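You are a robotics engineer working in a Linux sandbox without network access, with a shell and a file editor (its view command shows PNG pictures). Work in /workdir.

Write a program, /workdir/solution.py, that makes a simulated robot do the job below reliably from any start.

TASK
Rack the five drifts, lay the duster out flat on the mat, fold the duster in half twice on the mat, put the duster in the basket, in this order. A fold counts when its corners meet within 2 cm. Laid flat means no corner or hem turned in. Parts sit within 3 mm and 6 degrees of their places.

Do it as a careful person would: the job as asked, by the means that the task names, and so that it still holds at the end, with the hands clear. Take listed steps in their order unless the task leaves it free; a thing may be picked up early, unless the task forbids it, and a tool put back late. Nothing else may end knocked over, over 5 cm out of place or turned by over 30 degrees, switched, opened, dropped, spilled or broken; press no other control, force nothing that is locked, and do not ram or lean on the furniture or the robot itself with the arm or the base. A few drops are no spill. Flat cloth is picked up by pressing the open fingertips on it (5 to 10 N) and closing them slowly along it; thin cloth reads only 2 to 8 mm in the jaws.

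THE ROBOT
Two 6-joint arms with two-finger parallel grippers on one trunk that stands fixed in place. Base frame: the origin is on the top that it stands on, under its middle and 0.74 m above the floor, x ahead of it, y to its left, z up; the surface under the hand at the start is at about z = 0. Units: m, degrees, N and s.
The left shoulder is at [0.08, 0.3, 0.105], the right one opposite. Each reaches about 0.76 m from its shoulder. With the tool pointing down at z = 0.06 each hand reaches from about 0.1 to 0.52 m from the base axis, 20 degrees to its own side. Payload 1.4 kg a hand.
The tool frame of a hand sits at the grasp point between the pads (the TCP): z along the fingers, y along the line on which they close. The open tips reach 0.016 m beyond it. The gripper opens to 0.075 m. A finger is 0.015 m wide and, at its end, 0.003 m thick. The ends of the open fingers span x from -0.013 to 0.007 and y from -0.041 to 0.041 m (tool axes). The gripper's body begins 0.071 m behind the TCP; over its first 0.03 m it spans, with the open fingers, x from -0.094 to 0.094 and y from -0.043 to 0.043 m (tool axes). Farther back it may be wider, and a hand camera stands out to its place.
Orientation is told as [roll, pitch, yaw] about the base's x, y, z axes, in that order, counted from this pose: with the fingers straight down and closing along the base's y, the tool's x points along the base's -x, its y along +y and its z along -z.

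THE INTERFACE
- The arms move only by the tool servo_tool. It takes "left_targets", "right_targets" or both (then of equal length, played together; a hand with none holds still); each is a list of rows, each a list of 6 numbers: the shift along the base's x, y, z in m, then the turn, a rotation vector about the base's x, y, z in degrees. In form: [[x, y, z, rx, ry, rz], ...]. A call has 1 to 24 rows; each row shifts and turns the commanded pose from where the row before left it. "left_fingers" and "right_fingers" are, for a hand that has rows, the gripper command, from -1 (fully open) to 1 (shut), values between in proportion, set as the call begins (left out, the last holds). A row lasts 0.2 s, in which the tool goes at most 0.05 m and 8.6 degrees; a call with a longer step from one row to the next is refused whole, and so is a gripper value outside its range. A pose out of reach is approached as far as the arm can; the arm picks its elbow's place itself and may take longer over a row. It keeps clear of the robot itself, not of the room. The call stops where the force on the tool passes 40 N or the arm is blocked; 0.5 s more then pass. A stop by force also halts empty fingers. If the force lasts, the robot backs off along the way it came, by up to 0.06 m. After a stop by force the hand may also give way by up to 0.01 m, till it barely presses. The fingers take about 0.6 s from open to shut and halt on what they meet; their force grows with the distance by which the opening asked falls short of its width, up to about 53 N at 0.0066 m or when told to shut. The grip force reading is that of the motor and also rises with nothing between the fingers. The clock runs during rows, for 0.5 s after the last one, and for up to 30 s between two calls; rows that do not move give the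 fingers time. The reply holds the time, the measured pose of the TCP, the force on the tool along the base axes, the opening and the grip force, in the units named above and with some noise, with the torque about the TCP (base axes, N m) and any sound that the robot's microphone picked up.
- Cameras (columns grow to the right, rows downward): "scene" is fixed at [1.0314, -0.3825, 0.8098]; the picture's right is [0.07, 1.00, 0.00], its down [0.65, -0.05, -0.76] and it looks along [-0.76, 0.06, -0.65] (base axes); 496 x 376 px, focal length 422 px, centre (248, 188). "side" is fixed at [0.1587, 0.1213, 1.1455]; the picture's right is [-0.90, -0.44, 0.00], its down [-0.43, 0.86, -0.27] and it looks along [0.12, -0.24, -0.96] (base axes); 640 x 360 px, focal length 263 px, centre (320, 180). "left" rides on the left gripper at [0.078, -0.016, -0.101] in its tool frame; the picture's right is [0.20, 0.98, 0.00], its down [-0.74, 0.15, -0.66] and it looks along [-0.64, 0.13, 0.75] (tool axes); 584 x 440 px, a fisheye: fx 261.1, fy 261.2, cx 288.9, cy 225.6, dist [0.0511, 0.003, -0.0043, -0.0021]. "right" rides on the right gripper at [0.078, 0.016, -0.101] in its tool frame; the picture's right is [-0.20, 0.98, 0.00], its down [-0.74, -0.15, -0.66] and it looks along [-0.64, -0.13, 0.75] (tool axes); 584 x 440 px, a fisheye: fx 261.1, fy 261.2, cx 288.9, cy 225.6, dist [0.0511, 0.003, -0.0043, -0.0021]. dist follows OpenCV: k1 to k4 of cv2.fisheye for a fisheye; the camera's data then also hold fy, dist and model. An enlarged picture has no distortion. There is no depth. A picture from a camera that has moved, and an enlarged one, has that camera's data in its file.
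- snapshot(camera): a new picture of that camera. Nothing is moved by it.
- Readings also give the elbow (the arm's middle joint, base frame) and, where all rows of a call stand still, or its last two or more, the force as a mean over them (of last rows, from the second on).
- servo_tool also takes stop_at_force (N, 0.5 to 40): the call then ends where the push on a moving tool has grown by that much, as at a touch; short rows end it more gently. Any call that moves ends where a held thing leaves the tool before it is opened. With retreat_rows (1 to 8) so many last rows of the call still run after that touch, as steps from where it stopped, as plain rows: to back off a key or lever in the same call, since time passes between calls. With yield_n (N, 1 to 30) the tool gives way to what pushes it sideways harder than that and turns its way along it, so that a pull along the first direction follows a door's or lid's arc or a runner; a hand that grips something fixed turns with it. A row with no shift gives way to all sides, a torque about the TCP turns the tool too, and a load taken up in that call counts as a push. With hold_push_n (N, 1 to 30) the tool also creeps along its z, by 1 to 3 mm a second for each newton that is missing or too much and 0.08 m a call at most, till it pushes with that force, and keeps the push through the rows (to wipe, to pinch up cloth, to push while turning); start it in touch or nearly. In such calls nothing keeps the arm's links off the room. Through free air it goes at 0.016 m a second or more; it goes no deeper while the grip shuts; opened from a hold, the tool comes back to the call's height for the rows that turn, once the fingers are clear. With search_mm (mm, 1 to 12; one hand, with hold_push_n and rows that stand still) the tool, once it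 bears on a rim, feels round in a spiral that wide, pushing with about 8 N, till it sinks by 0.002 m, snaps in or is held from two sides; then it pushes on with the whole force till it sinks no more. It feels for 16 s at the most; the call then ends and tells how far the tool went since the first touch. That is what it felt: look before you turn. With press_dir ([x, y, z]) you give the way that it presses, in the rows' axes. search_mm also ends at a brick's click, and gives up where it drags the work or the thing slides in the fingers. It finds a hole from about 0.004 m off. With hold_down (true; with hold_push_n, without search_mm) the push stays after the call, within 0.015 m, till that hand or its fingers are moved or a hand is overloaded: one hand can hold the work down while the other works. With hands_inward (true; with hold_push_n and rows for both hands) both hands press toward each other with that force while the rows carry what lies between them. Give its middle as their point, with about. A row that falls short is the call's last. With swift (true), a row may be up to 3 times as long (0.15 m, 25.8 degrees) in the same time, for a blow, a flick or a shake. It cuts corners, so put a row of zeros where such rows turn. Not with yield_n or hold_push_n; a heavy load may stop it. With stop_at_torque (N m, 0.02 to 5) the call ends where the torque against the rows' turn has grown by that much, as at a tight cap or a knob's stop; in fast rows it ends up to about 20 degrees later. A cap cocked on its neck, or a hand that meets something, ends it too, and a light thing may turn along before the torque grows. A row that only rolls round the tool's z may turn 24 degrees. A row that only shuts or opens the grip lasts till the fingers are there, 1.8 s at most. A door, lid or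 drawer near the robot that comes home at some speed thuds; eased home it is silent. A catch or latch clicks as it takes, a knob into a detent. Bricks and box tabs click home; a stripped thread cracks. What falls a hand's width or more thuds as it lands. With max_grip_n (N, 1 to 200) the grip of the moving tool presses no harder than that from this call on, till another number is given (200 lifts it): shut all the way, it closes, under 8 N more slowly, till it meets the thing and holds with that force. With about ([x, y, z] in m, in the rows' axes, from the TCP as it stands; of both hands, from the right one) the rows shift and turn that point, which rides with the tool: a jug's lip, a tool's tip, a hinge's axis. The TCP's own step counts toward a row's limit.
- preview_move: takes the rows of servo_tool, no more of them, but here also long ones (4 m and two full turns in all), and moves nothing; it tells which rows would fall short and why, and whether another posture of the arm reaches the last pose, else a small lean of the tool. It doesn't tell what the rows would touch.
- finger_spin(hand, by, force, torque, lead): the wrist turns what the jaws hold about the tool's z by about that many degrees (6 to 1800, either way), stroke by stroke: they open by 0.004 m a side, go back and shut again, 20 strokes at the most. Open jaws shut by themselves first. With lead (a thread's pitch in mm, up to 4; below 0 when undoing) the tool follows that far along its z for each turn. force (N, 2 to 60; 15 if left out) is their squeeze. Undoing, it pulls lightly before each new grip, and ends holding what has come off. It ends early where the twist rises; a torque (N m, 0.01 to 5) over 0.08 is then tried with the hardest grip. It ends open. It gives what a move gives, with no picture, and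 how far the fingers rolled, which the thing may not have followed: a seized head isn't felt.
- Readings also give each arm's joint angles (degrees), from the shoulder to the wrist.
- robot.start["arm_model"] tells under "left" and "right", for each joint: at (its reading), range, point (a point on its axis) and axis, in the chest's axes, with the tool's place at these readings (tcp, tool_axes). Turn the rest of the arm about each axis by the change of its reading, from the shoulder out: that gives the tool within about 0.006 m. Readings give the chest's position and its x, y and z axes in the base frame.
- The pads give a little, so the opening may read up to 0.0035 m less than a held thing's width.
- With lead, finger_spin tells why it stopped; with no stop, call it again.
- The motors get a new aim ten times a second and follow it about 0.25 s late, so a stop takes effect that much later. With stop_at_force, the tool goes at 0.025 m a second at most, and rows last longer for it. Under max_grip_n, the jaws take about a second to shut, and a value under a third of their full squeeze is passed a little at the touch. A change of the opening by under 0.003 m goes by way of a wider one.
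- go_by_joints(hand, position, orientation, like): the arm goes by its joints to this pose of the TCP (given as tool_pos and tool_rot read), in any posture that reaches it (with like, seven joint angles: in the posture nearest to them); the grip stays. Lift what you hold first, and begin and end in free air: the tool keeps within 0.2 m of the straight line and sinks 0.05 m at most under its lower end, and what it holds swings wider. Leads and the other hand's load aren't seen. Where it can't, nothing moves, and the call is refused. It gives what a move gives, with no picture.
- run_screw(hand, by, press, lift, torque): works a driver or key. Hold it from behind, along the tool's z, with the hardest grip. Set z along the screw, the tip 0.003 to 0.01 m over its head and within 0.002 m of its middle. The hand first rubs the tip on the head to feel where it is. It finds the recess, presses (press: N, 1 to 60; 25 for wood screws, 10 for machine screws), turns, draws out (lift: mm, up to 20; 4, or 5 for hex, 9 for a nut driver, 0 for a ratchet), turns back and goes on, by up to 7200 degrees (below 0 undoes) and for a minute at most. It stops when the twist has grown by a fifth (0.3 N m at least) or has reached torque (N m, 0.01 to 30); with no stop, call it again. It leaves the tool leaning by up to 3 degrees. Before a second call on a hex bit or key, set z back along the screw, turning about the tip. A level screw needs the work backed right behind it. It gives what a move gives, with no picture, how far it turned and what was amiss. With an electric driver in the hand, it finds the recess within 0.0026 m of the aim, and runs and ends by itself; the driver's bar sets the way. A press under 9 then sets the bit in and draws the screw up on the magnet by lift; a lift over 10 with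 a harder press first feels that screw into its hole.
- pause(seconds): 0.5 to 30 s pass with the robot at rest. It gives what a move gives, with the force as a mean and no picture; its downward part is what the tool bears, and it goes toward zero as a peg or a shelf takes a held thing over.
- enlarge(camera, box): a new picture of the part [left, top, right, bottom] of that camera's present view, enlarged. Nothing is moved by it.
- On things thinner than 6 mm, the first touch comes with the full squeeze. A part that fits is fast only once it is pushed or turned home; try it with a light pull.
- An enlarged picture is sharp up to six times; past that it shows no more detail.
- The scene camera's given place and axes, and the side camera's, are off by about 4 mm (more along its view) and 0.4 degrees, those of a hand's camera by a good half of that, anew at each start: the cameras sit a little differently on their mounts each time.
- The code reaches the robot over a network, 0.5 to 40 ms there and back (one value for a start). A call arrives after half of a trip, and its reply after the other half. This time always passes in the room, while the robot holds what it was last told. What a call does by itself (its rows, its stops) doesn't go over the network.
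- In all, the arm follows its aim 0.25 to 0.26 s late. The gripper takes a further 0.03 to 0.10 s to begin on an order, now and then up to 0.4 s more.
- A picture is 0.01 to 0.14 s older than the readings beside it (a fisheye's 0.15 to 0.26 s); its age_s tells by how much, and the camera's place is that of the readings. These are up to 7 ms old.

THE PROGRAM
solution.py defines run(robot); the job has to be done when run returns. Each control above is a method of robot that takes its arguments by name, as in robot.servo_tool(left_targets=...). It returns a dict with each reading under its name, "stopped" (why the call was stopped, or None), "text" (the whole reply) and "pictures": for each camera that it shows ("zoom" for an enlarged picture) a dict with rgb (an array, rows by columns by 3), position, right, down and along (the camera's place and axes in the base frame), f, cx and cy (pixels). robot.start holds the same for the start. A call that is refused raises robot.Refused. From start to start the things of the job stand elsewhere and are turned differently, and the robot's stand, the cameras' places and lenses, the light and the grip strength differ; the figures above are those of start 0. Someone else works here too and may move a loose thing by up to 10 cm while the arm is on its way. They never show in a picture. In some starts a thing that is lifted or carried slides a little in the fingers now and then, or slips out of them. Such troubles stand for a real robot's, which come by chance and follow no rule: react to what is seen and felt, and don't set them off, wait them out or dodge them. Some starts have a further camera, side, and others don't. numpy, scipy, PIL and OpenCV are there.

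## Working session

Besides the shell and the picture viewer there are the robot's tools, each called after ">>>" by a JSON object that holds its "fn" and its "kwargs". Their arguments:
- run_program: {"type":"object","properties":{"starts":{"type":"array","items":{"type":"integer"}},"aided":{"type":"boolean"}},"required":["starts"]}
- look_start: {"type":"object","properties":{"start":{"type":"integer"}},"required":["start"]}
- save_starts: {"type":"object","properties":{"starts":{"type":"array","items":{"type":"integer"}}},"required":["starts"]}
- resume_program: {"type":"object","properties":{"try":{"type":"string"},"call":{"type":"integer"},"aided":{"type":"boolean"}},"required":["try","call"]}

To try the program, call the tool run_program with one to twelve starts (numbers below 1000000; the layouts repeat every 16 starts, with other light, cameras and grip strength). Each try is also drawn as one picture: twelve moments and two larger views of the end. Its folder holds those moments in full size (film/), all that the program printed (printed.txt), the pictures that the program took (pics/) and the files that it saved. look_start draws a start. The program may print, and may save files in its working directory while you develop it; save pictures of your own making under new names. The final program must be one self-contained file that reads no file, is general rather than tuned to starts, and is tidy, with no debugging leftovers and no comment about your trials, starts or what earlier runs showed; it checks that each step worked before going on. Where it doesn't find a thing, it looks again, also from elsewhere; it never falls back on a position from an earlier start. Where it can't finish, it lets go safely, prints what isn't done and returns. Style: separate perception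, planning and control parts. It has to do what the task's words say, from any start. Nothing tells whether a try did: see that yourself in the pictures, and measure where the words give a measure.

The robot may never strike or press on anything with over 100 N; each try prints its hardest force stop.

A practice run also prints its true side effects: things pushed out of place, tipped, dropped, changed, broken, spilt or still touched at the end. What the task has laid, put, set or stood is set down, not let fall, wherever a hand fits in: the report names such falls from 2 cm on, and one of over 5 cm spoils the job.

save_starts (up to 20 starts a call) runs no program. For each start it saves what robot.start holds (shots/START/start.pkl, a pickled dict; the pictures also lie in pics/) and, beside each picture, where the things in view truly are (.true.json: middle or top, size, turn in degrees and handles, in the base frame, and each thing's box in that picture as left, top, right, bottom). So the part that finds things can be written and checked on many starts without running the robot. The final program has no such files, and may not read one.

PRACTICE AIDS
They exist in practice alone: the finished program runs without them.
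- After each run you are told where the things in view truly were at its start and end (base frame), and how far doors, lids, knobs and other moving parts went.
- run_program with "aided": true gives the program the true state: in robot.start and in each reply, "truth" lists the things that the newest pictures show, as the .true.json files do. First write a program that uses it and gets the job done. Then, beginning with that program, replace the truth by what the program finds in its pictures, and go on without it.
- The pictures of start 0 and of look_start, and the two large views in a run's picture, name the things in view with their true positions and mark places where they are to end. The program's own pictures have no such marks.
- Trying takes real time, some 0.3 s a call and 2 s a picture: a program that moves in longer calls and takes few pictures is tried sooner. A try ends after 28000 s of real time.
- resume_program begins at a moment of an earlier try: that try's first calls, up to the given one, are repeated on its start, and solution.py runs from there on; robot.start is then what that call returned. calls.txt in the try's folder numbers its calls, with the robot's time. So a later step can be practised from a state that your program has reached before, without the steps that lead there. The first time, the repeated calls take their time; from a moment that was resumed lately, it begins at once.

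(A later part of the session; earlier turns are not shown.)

View /workdir/my/m.png

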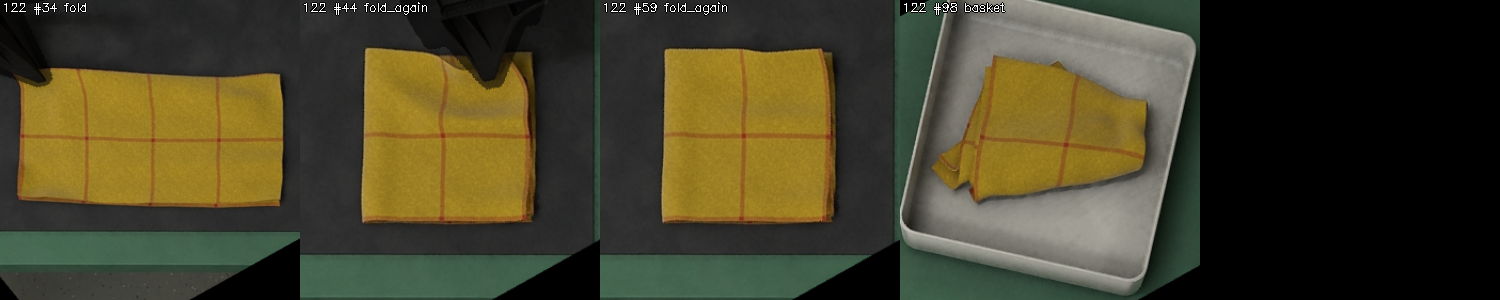

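```bash
cd /workdir; ls src exp; wc -l src/*
```

```text
exp:
b1.py
c1.py
c2.py
d1.py
devlib.py
e1.py
e10.py
e11.py
e12.py
e2.py
e3.py
e4.py
e5.py
e6.py
e7.py
e8.py
e9.py
f1.py
f2.py
g0.py
g1.py
gg.py
h0.py
h1.py
h2.py
h3.py
h4.py
h5.py
h6.py
k0.py
k1.py
lib0.py
m0.py
m1.py
n1.py
n2.py
n3.py
n4.py
p1.py
p2.py
q1.py
q2.py
r0.py
r1.py
s1.py
s2.py
t1.py
t2.py
t3.py
u1.py
u2.py
v0.py
v1.py
w0.py
w1.py
w2.py
w3.py
w4.py
w5.py
x1.py
x2.py
x3.py
x4.py
z1.py
z2.py
z3.py

src:
10_geometry.py
20_views.py
30_mat.py
40_drifts.py
45_duster.py
60_paths.py
62_drift_plans.py
64_cloth_plans.py
70_control.py
80_racking.py
82_duster.py
90_run.py
   240 src/10_geometry.py
   154 src/20_views.py
   240 src/30_mat.py
   206 src/40_drifts.py
   216 src/45_duster.py
   136 src/60_paths.py
   105 src/62_drift_plans.py
   278 src/64_cloth_plans.py
   194 src/70_control.py
   162 src/80_racking.py
   275 src/82_duster.py
    21 src/90_run.py
  2227 total
```

```bash
cd /workdir; cat src/64_cloth_plans.py
```

```text
# ======================================================================================
# Planning: how to hold and lay the duster
# ======================================================================================

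LOOKOUT = {RIGHT: [-47, -40, 112, 79, 74, 105], LEFT: [43, 0, 70, 65, 57, 58]}
STROKE_YAW = {RIGHT: 30.0, LEFT: -10.0}
RELEASE_HEIGHT = 0.012
STROKE_MARGIN, STROKE_SPREAD = 0.038, 0.004
FOOT_SPARE = 0.145
# For the point midway between the hands: x and y from the flat duster's place, z, and the fingers' forward lean.
COURSES = {
    "diagonal": [(0.176, 0.0, 0.245, 0), (0.146, 0.0, 0.2, 0), (0.066, 0.0, 0.15, 0), (-0.054, 0.0, 0.05, 0), (-0.104, 0.0, RELEASE_HEIGHT, 0)],
    "edge": [(-0.07, -0.005, 0.31, 0), (-0.05, -0.005, 0.28, 0), (0.055, 0.0, 0.21, 0), (0.185, 0.015, 0.07, 0), (0.226, 0.02, 0.03, 0)],
    "hem": [(-0.045, -0.005, 0.28, 0), (-0.025, -0.005, 0.255, 0), (0.07, 0.0, 0.19, 0), (0.185, 0.015, 0.07, 0), (0.218, 0.02, 0.03, 0)],
    "fold": [(0.18, 0.0, 0.19, 0), (0.177, 0.0, 0.155, 0), (0.12, 0.0, 0.122, 10), (0.07, 0.0, 0.085, 20), (0.005, 0.0, 0.04, 30),
             (-0.022, 0.0, RELEASE_HEIGHT, 30)],
}
FOLD_LEAD, FOLD_DEPTH, FOLD_OPENING = {RIGHT: -0.0035, LEFT: -0.001}, {RIGHT: 0.004, LEFT: 0.014}, 0.046
# For the right fingertips in the second fold: x and y from the left open corner, z, their yaw, their lean and its bearing.
TURNING_OVER = [(-0.11, -0.25, 0.09, -53, 0, 0), (-0.06, -0.215, 0.135, -25, 10, 0)]
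TURNING_BACK = [(-0.095, -0.06, 0.075, 65, 25, 60), (-0.05, -0.11, 0.13, 30, 15, 30)]
OVERHEAD = [(-0.025, -0.163, 0.153, 5, 15, 0), (-0.012, -0.11, 0.16, 22, 15, 20), (-0.015, -0.06, 0.155, 24, 15, 30)]
LANDING = [(-0.017, -0.044, 0.132, 24, 15, 30)]
LOWERING = [(-0.06, -0.042, 0.115, 48, 20, 50), (-0.1, -0.04, 0.078, 70, 25, 60), (-0.124, -0.035, 0.018, 90, 30, 30)]
SCOOP_OPENING, SCOOP_DEPTH = 0.055, 0.043
TRAILING_LENGTH = 0.13


def lookout(hand, mat):
    """A pose from which the hand's camera overlooks the mat."""
    aside = mat.frame.centre[1] - FOOT[RIGHT][1] + 0.02 if hand == LEFT else 0.0
    return tool_pose(hand, LOOKOUT[hand]).moved(np.array([0.0, aside, 0.0]))


def flat_place(mat):
    """Where the duster is to lie flat: at the mat's far edge, ahead of the right arm's foot."""
    play = (mat.size - DUSTER_SIDE) / 2 - [0.0, 0.002]
    return np.clip(FOOT[RIGHT] + [1.0, 0.02], mat.frame.centre - play, mat.frame.centre + play)


class Grip(NamedTuple):
    """How a hand pinches the cloth at a tip of its outline."""
    tip: Tip
    pose: Pose
    opening: float
    cost: float

    @property
    def yaw(self):
        return bearing(self.pose.axes[:, 1]) - 90

    @property
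    def spot(self):
        return self.pose.at(TIP)[:2]


def grip_at(hand, tip, other, aim):
    """The best pinch at a tip: where the arm can, and always at a straight side, the jaws close along the rim.

    `other` is the other hand's pose; `aim` is the yaw that suits the move to come.
    """
    off, lean, _ = box_points(range(0, 360, 10 if tip.cover < 0.5 else 180), range(-20, 41, 5), (0,)).T
    yaw, askew = bearing(tip.inward) + off, np.abs(wrap(off, 180)) / 90
    spots = tip.point + column(0.022 + 0.009 * askew) * tip.inward
    options = Pose.placing(TIP, at_height(spots, CLOTH_LEVEL + 0.0001 * np.abs(lean)), attitude(yaw, lean))
    cost = (30 * (hardship(hand, options) + hardship(hand, options.moved(0.03 * UP)) + crowding({hand: options, OTHER[hand]: other}))
            + 70 * askew + 0.7 * np.abs(lean) + 0.1 * sideways(hand, options) + 0.3 * np.abs(wrap(yaw - aim)))
    best = cost.argmin()
    return Grip(tip, options.item(best), 0.055 + 0.017 * askew[best], cost[best])


def grips_at(tips, mat, aims):
    """The best pinches of both hands at once, each at its tip."""
    pairs = []
    for first, second in (HANDS, HANDS[::-1]):
        grip = grip_at(first, tips[first], lookout(second, mat).moved(UP), aims[first])
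        pairs.append({first: grip, second: grip_at(second, tips[second], grip.pose, aims[second])})
    return min(pairs, key=cost_of)


def cost_of(grips):
    return sum(grip.cost for grip in grips.values())


def holding_at(hand, xy, z, yaw, lean=0.0, towards=0.0):
    return holding_pose(hand, at_height(xy, z), leaning(lean, towards) @ attitude(yaw))


def set_lower(hand, pose, z):
    """The pose that has the fingertips no higher than z, and the hand upright enough to keep off the table."""
    lean = np.degrees(np.arccos(np.clip(-pose.axes[2, 2], -1, 1)))
    return holding_pose(hand, np.minimum(pose.at(TIP), [np.inf, np.inf, z]), leaning(min(30 - lean, 0), bearing(pose.axes[:, 2])) @ pose.axes)


class Move(NamedTuple):
    """A way to move the duster: pinches, then stretches of stations, each a pose for every hand that holds."""
    kind: str
    grips: dict
    stretches: list


def tip_to_draw(outline, passed_over, mat, basket, random):
    """The tip that is most likely a corner and can be pinched, unless it is near the point to be passed over."""
    def doubt(tip):
        hindered = (max(0.16 - length(tip.point - FOOT[RIGHT]), 0.0) + max(tip.point[0] - mat.table_rim + 0.03, 0.0)
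                    + max(0.045 - abs(basket.beyond(tip.point + 0.022 * tip.inward)), 0.0))
        return (tip.cover - 0.5 * length(tip.point - outline.middle) + 0.02 * random.normal()
                + 0.3 * (length(tip.point - passed_over) < 0.08) + 10 * hindered)

    return min([*outline.tips, Tip(outline.middle, unit(FOOT[RIGHT] - outline.middle))], key=doubt)


def drawing_out(tip, mat):
    """The move that hangs the duster from one tip and trails it across the mat, which draws out the opposite corner."""
    start, end = mat.frame.centre + [0.15, -0.33], mat.frame.centre + [0.01, 0.17]
    yaw = max(bearing(start - end), arm_bearing(RIGHT, end) - 100)
    grip = grip_at(RIGHT, tip, lookout(LEFT, mat), bearing(tip.inward))
    above = (grip.spot + mat.frame.centre + [0.15, -0.1]) / 2
    up = [(above, 0.25, (wrap(grip.yaw) + yaw) / 2), (start + [0.0, 0.1], 0.42, yaw), (start, 0.45, yaw)]
    down = [(start + share * (end - start), z, yaw) for share, z in ((0.08, 0.37), (0.45, 0.16), (0.85, 0.04), (1.0, RELEASE_HEIGHT))]
    return Move("tip", {RIGHT: grip}, [[{RIGHT: holding_at(RIGHT, *station)} for station in way] for way in (up, down)])


def swivel_for(left, right):
    """The turn that brings two points side by side before the robot."""
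    return wrap(90 - bearing(left - right))


def laying(kind, grips, span, place):
    """The move that hangs the duster between both hands and trails it onto the mat along the course of its kind."""
    left, right = grips[LEFT].spot, grips[RIGHT].spot
    swivel, middle, apart = swivel_for(left, right), (left + right) / 2, length(left - right)

    def station(centre, z, lean=0.0, share=1.0):
        half = heading(90 - (1 - share) * swivel) * min(span, apart + share * (span - apart)) / 2
        return {hand: holding_at(hand, centre - MIRROR[hand] * half, z, grip.yaw + share * swivel, lean) for hand, grip in grips.items()}

    top, *rest = np.array(COURSES[kind]) + np.append(place, [0, 0])
    up = [station(middle + share * (top[:2] - middle), rise * top[2], 0.0, share) for share, rise in ((0.2, 0.45), (0.6, 0.85), (1.0, 1.0))]
    return Move(kind, grips, [up, [station(point[:2], *point[2:]) for point in rest]])


def best_grips(pairs, mat):
    """The best pinches at one of these pairs of tips, each given as left, right and an extra cost; or None."""
    options = []
    for left, right, extra in pairs:
        swivel = swivel_for(left.point, right.point)
        if abs(swivel) < 70 and max(left.point[0], right.point[0]) < mat.table_rim - 0.01:
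            grips = grips_at({LEFT: left, RIGHT: right}, mat, {LEFT: -60 - swivel, RIGHT: -30 - swivel})
            if cost_of(grips) < 250:
                options.append((cost_of(grips) + extra, grips))
    return min(options, key=lambda option: option[0], default=(0, None))[1]


def span_of(grips):
    return length(grips[LEFT].spot - grips[RIGHT].spot)


def laying_by_diagonal(outline, mat):
    """The move that lays the duster as a triangle, held by two opposite corners, or None."""
    grips = best_grips([(left, right, 0) for left, right in itertools.permutations(outline.tips, 2)
                        if length(left.point - right.point) > 0.365 and max(left.cover, right.cover) < 0.36], mat)
    return grips and laying("diagonal", grips, min(span_of(grips) + 0.015, 0.385), mat.frame.centre + [0.053, 0.012])


def laying_by_edge(outline, mat):
    """The move that opens a triangle, held by one of its ends and by the upper layer at its apex, or None."""
    apex, pairs = outline.tip_towards(0), []
    crossing = outline.corner_crossing(apex.point, bearing(-apex.inward))
    for end in outline.tips if crossing else []:
        bend, misfit = outline.bend_between(apex, end), length(apex.point - end.point) - DUSTER_SIDE
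        if -0.07 < misfit < 0.025 and end.cover < 0.36 and bend < 0.03:
            pair = crossing.corner.deeper(0.032), end
            pairs.append((*sorted(pair, key=lambda tip: -tip.point[1]), 4000 * bend + 2000 * abs(misfit)))
    grips = best_grips(pairs, mat)
    return grips and laying("edge", grips, min(span_of(grips) + 0.003, 0.265), flat_place(mat))


def laying_by_hem(outline, mat):
    """The move that lays an open duster anew, held at both sides just behind its far hem, or None."""
    left, right = outline.tip_towards(45).point, outline.tip_towards(-45).point
    along = unit(left - right)

    def side_tip(corner, inward):
        behind = corner + (0.04 + max(corner[0] - mat.table_rim + 0.04, 0.0)) * across(along)
        return Tip(outline.nearest_inside(behind, 0.02) - 0.02 * inward, inward)

    grips = best_grips([(side_tip(left, -along), side_tip(right, along), 0)], mat) if 0.22 < length(left - right) < 0.34 else None
    return grips and laying("hem", grips, min(span_of(grips) + 0.003, 0.27), flat_place(mat))


def since(history, *kinds):
    """The moves that came after the last one of these kinds."""
    return list(itertools.takewhile(lambda kind: kind not in kinds, reversed(history)))


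def next_laying(outline, history, mat):
    """The move with both hands that opens the duster further after moves of these kinds, or None."""
    if history[-1] == "fold" or outline.area > 0.6 and since(history, "tip", "diagonal", "fold").count("hem") < 3:
        return laying_by_hem(outline, mat)
    if history[-1] == "diagonal":
        return laying_by_edge(outline, mat)
    return laying_by_diagonal(outline, mat)


def is_to_be_drawn_back(outline, history, mat):
    """Whether the duster hangs over the table's rim, or lies open but not yet on the mat."""
    strokes = since(history, "edge", "hem")
    if outline.area < 0.45 or strokes not in ([], ["back"], ["back", "back"]) or mat.beyond(outline.rim).max() < 0.016:
        return False
    return not strokes or outline.area > 0.95 or outline.rim[:, 0].min() > mat.table_rim - DUSTER_SIDE + 0.015


def pressing(spots, resting):
    """The poses in which these hands press their shut fingertips on the cloth, each at its spot."""
    paths = steered({hand: [holding_pose(hand, spot, attitude(STROKE_YAW[hand]))] for hand, spot in spots.items()}, resting)
    return {hand: path[0] for hand, path in paths.items()}


def drawing_back(outline, mat):
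    """Where the hands press on a duster that lies too far out, and where they draw it, which it follows with some lag.

    They keep away from a corner that is turned in and from the right arm's foot, and draw the hem taut between them.
    """
    frame = Frame(outline.middle, outline.yaw())
    low, high = np.percentile(frame.to_local(outline.rim), [5, 95], axis=0)
    frame.centre = frame.to_base([low[0] + DUSTER_SIDE / 2, (low[1] + high[1]) / 2])
    starts, ends = {}, {}
    for hand in HANDS:
        side = np.array([0.0, -MIRROR[hand]])
        missing = length(outline.rim - frame.to_base(DUSTER_SIDE / 2 * (side - [1.0, 0.0]))).min()
        starts[hand] = outline.nearest_inside(frame.to_base([STROKE_MARGIN - DUSTER_SIDE / 2, 0.0] + np.clip(0.155 - 1.5 * missing, 0.07, 0.135) * side), 0.02)
        ends[hand] = flat_place(mat) + frame.to_local(starts[hand]) + STROKE_SPREAD * side
    ahead, aside = ends[RIGHT] - FOOT[RIGHT]
    short = max(np.sqrt(max(FOOT_SPARE ** 2 - aside ** 2, 0.0)) - ahead, -0.012)
    return starts, {hand: end + [short, 0.0] for hand, end in ends.items()}


def first_fold(outline, mat):
    """The move that lifts a flat duster by the middles of two sides and lays the hanging halves on each other, or None."""
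    frame, tips = Frame(outline.middle, outline.yaw()), {}
    for hand in HANDS:
        crossing = outline.crossing_near(frame.to_base([0.0, -MIRROR[hand] * CHECK]), frame.yaw)
        if crossing is None:
            return None
        start, outward = crossing.point + FOLD_LEAD[hand] * crossing.ways[0], -MIRROR[hand] * crossing.ways[1]
        tips[hand] = Tip(start + outline.extent(start, outward) * outward, -outward).deeper(FOLD_DEPTH[hand])
    grips = {hand: grip._replace(opening=FOLD_OPENING) for hand, grip in grips_at(tips, mat, {LEFT: -90, RIGHT: -90}).items()}
    return laying("fold", grips, span_of(grips) + 0.003, flat_place(mat))


def second_fold(rise, corner):
    """Stretches that turn the right half over like a page, until it hangs above the left open corner, and lay it down from there."""
    return [[{RIGHT: holding_at(RIGHT, corner + [x, y], *rest)} for x, y, *rest in way] for way in (rise + OVERHEAD, LANDING, LOWERING)]


def scooping(tip):
    """The pose in which one right fingertip stands on the mat before a tip of the outline, and the other on the cloth."""
    spot = at_height(tip.point + (SCOOP_DEPTH - SCOOP_OPENING / 2) * tip.inward, CLOTH_LEVEL)
    return within_reach(RIGHT, Pose.placing(TIP, spot, leaning(5, bearing(tip.inward)) @ attitude(bearing(tip.inward) + 90)))


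def stowing(start, facing, basket):
    """Stations that tow the folded duster by a corner, which points to the bearing `facing`, into a corner of the basket.

    The hand keeps low, where the layers stay together, and turns as the duster swings round behind it.
    """
    diagonal = Frame(basket.frame.centre, 120 + wrap(basket.frame.yaw + 15, 90))
    marks = [start, start + 0.13 * heading(facing - 85), diagonal.to_base([-0.12, -0.03]), diagonal.to_base([0.08, 0.0])]
    way = BPoly(np.array(marks)[:, None], [0, 1])(np.linspace(0, 1, 13))
    stations = []
    for last, point in zip(way, way[1:]):
        facing += np.degrees((point - last) @ across(heading(facing)) / TRAILING_LENGTH)
        z = min(np.interp(basket.beyond(point), [0.02, 0.12], [0.085, 0.04]), 0.02 + 1.2 * length(point - way[-1]))
        stations.append({RIGHT: holding_at(RIGHT, point, z, facing - 90)})
    return stations
```

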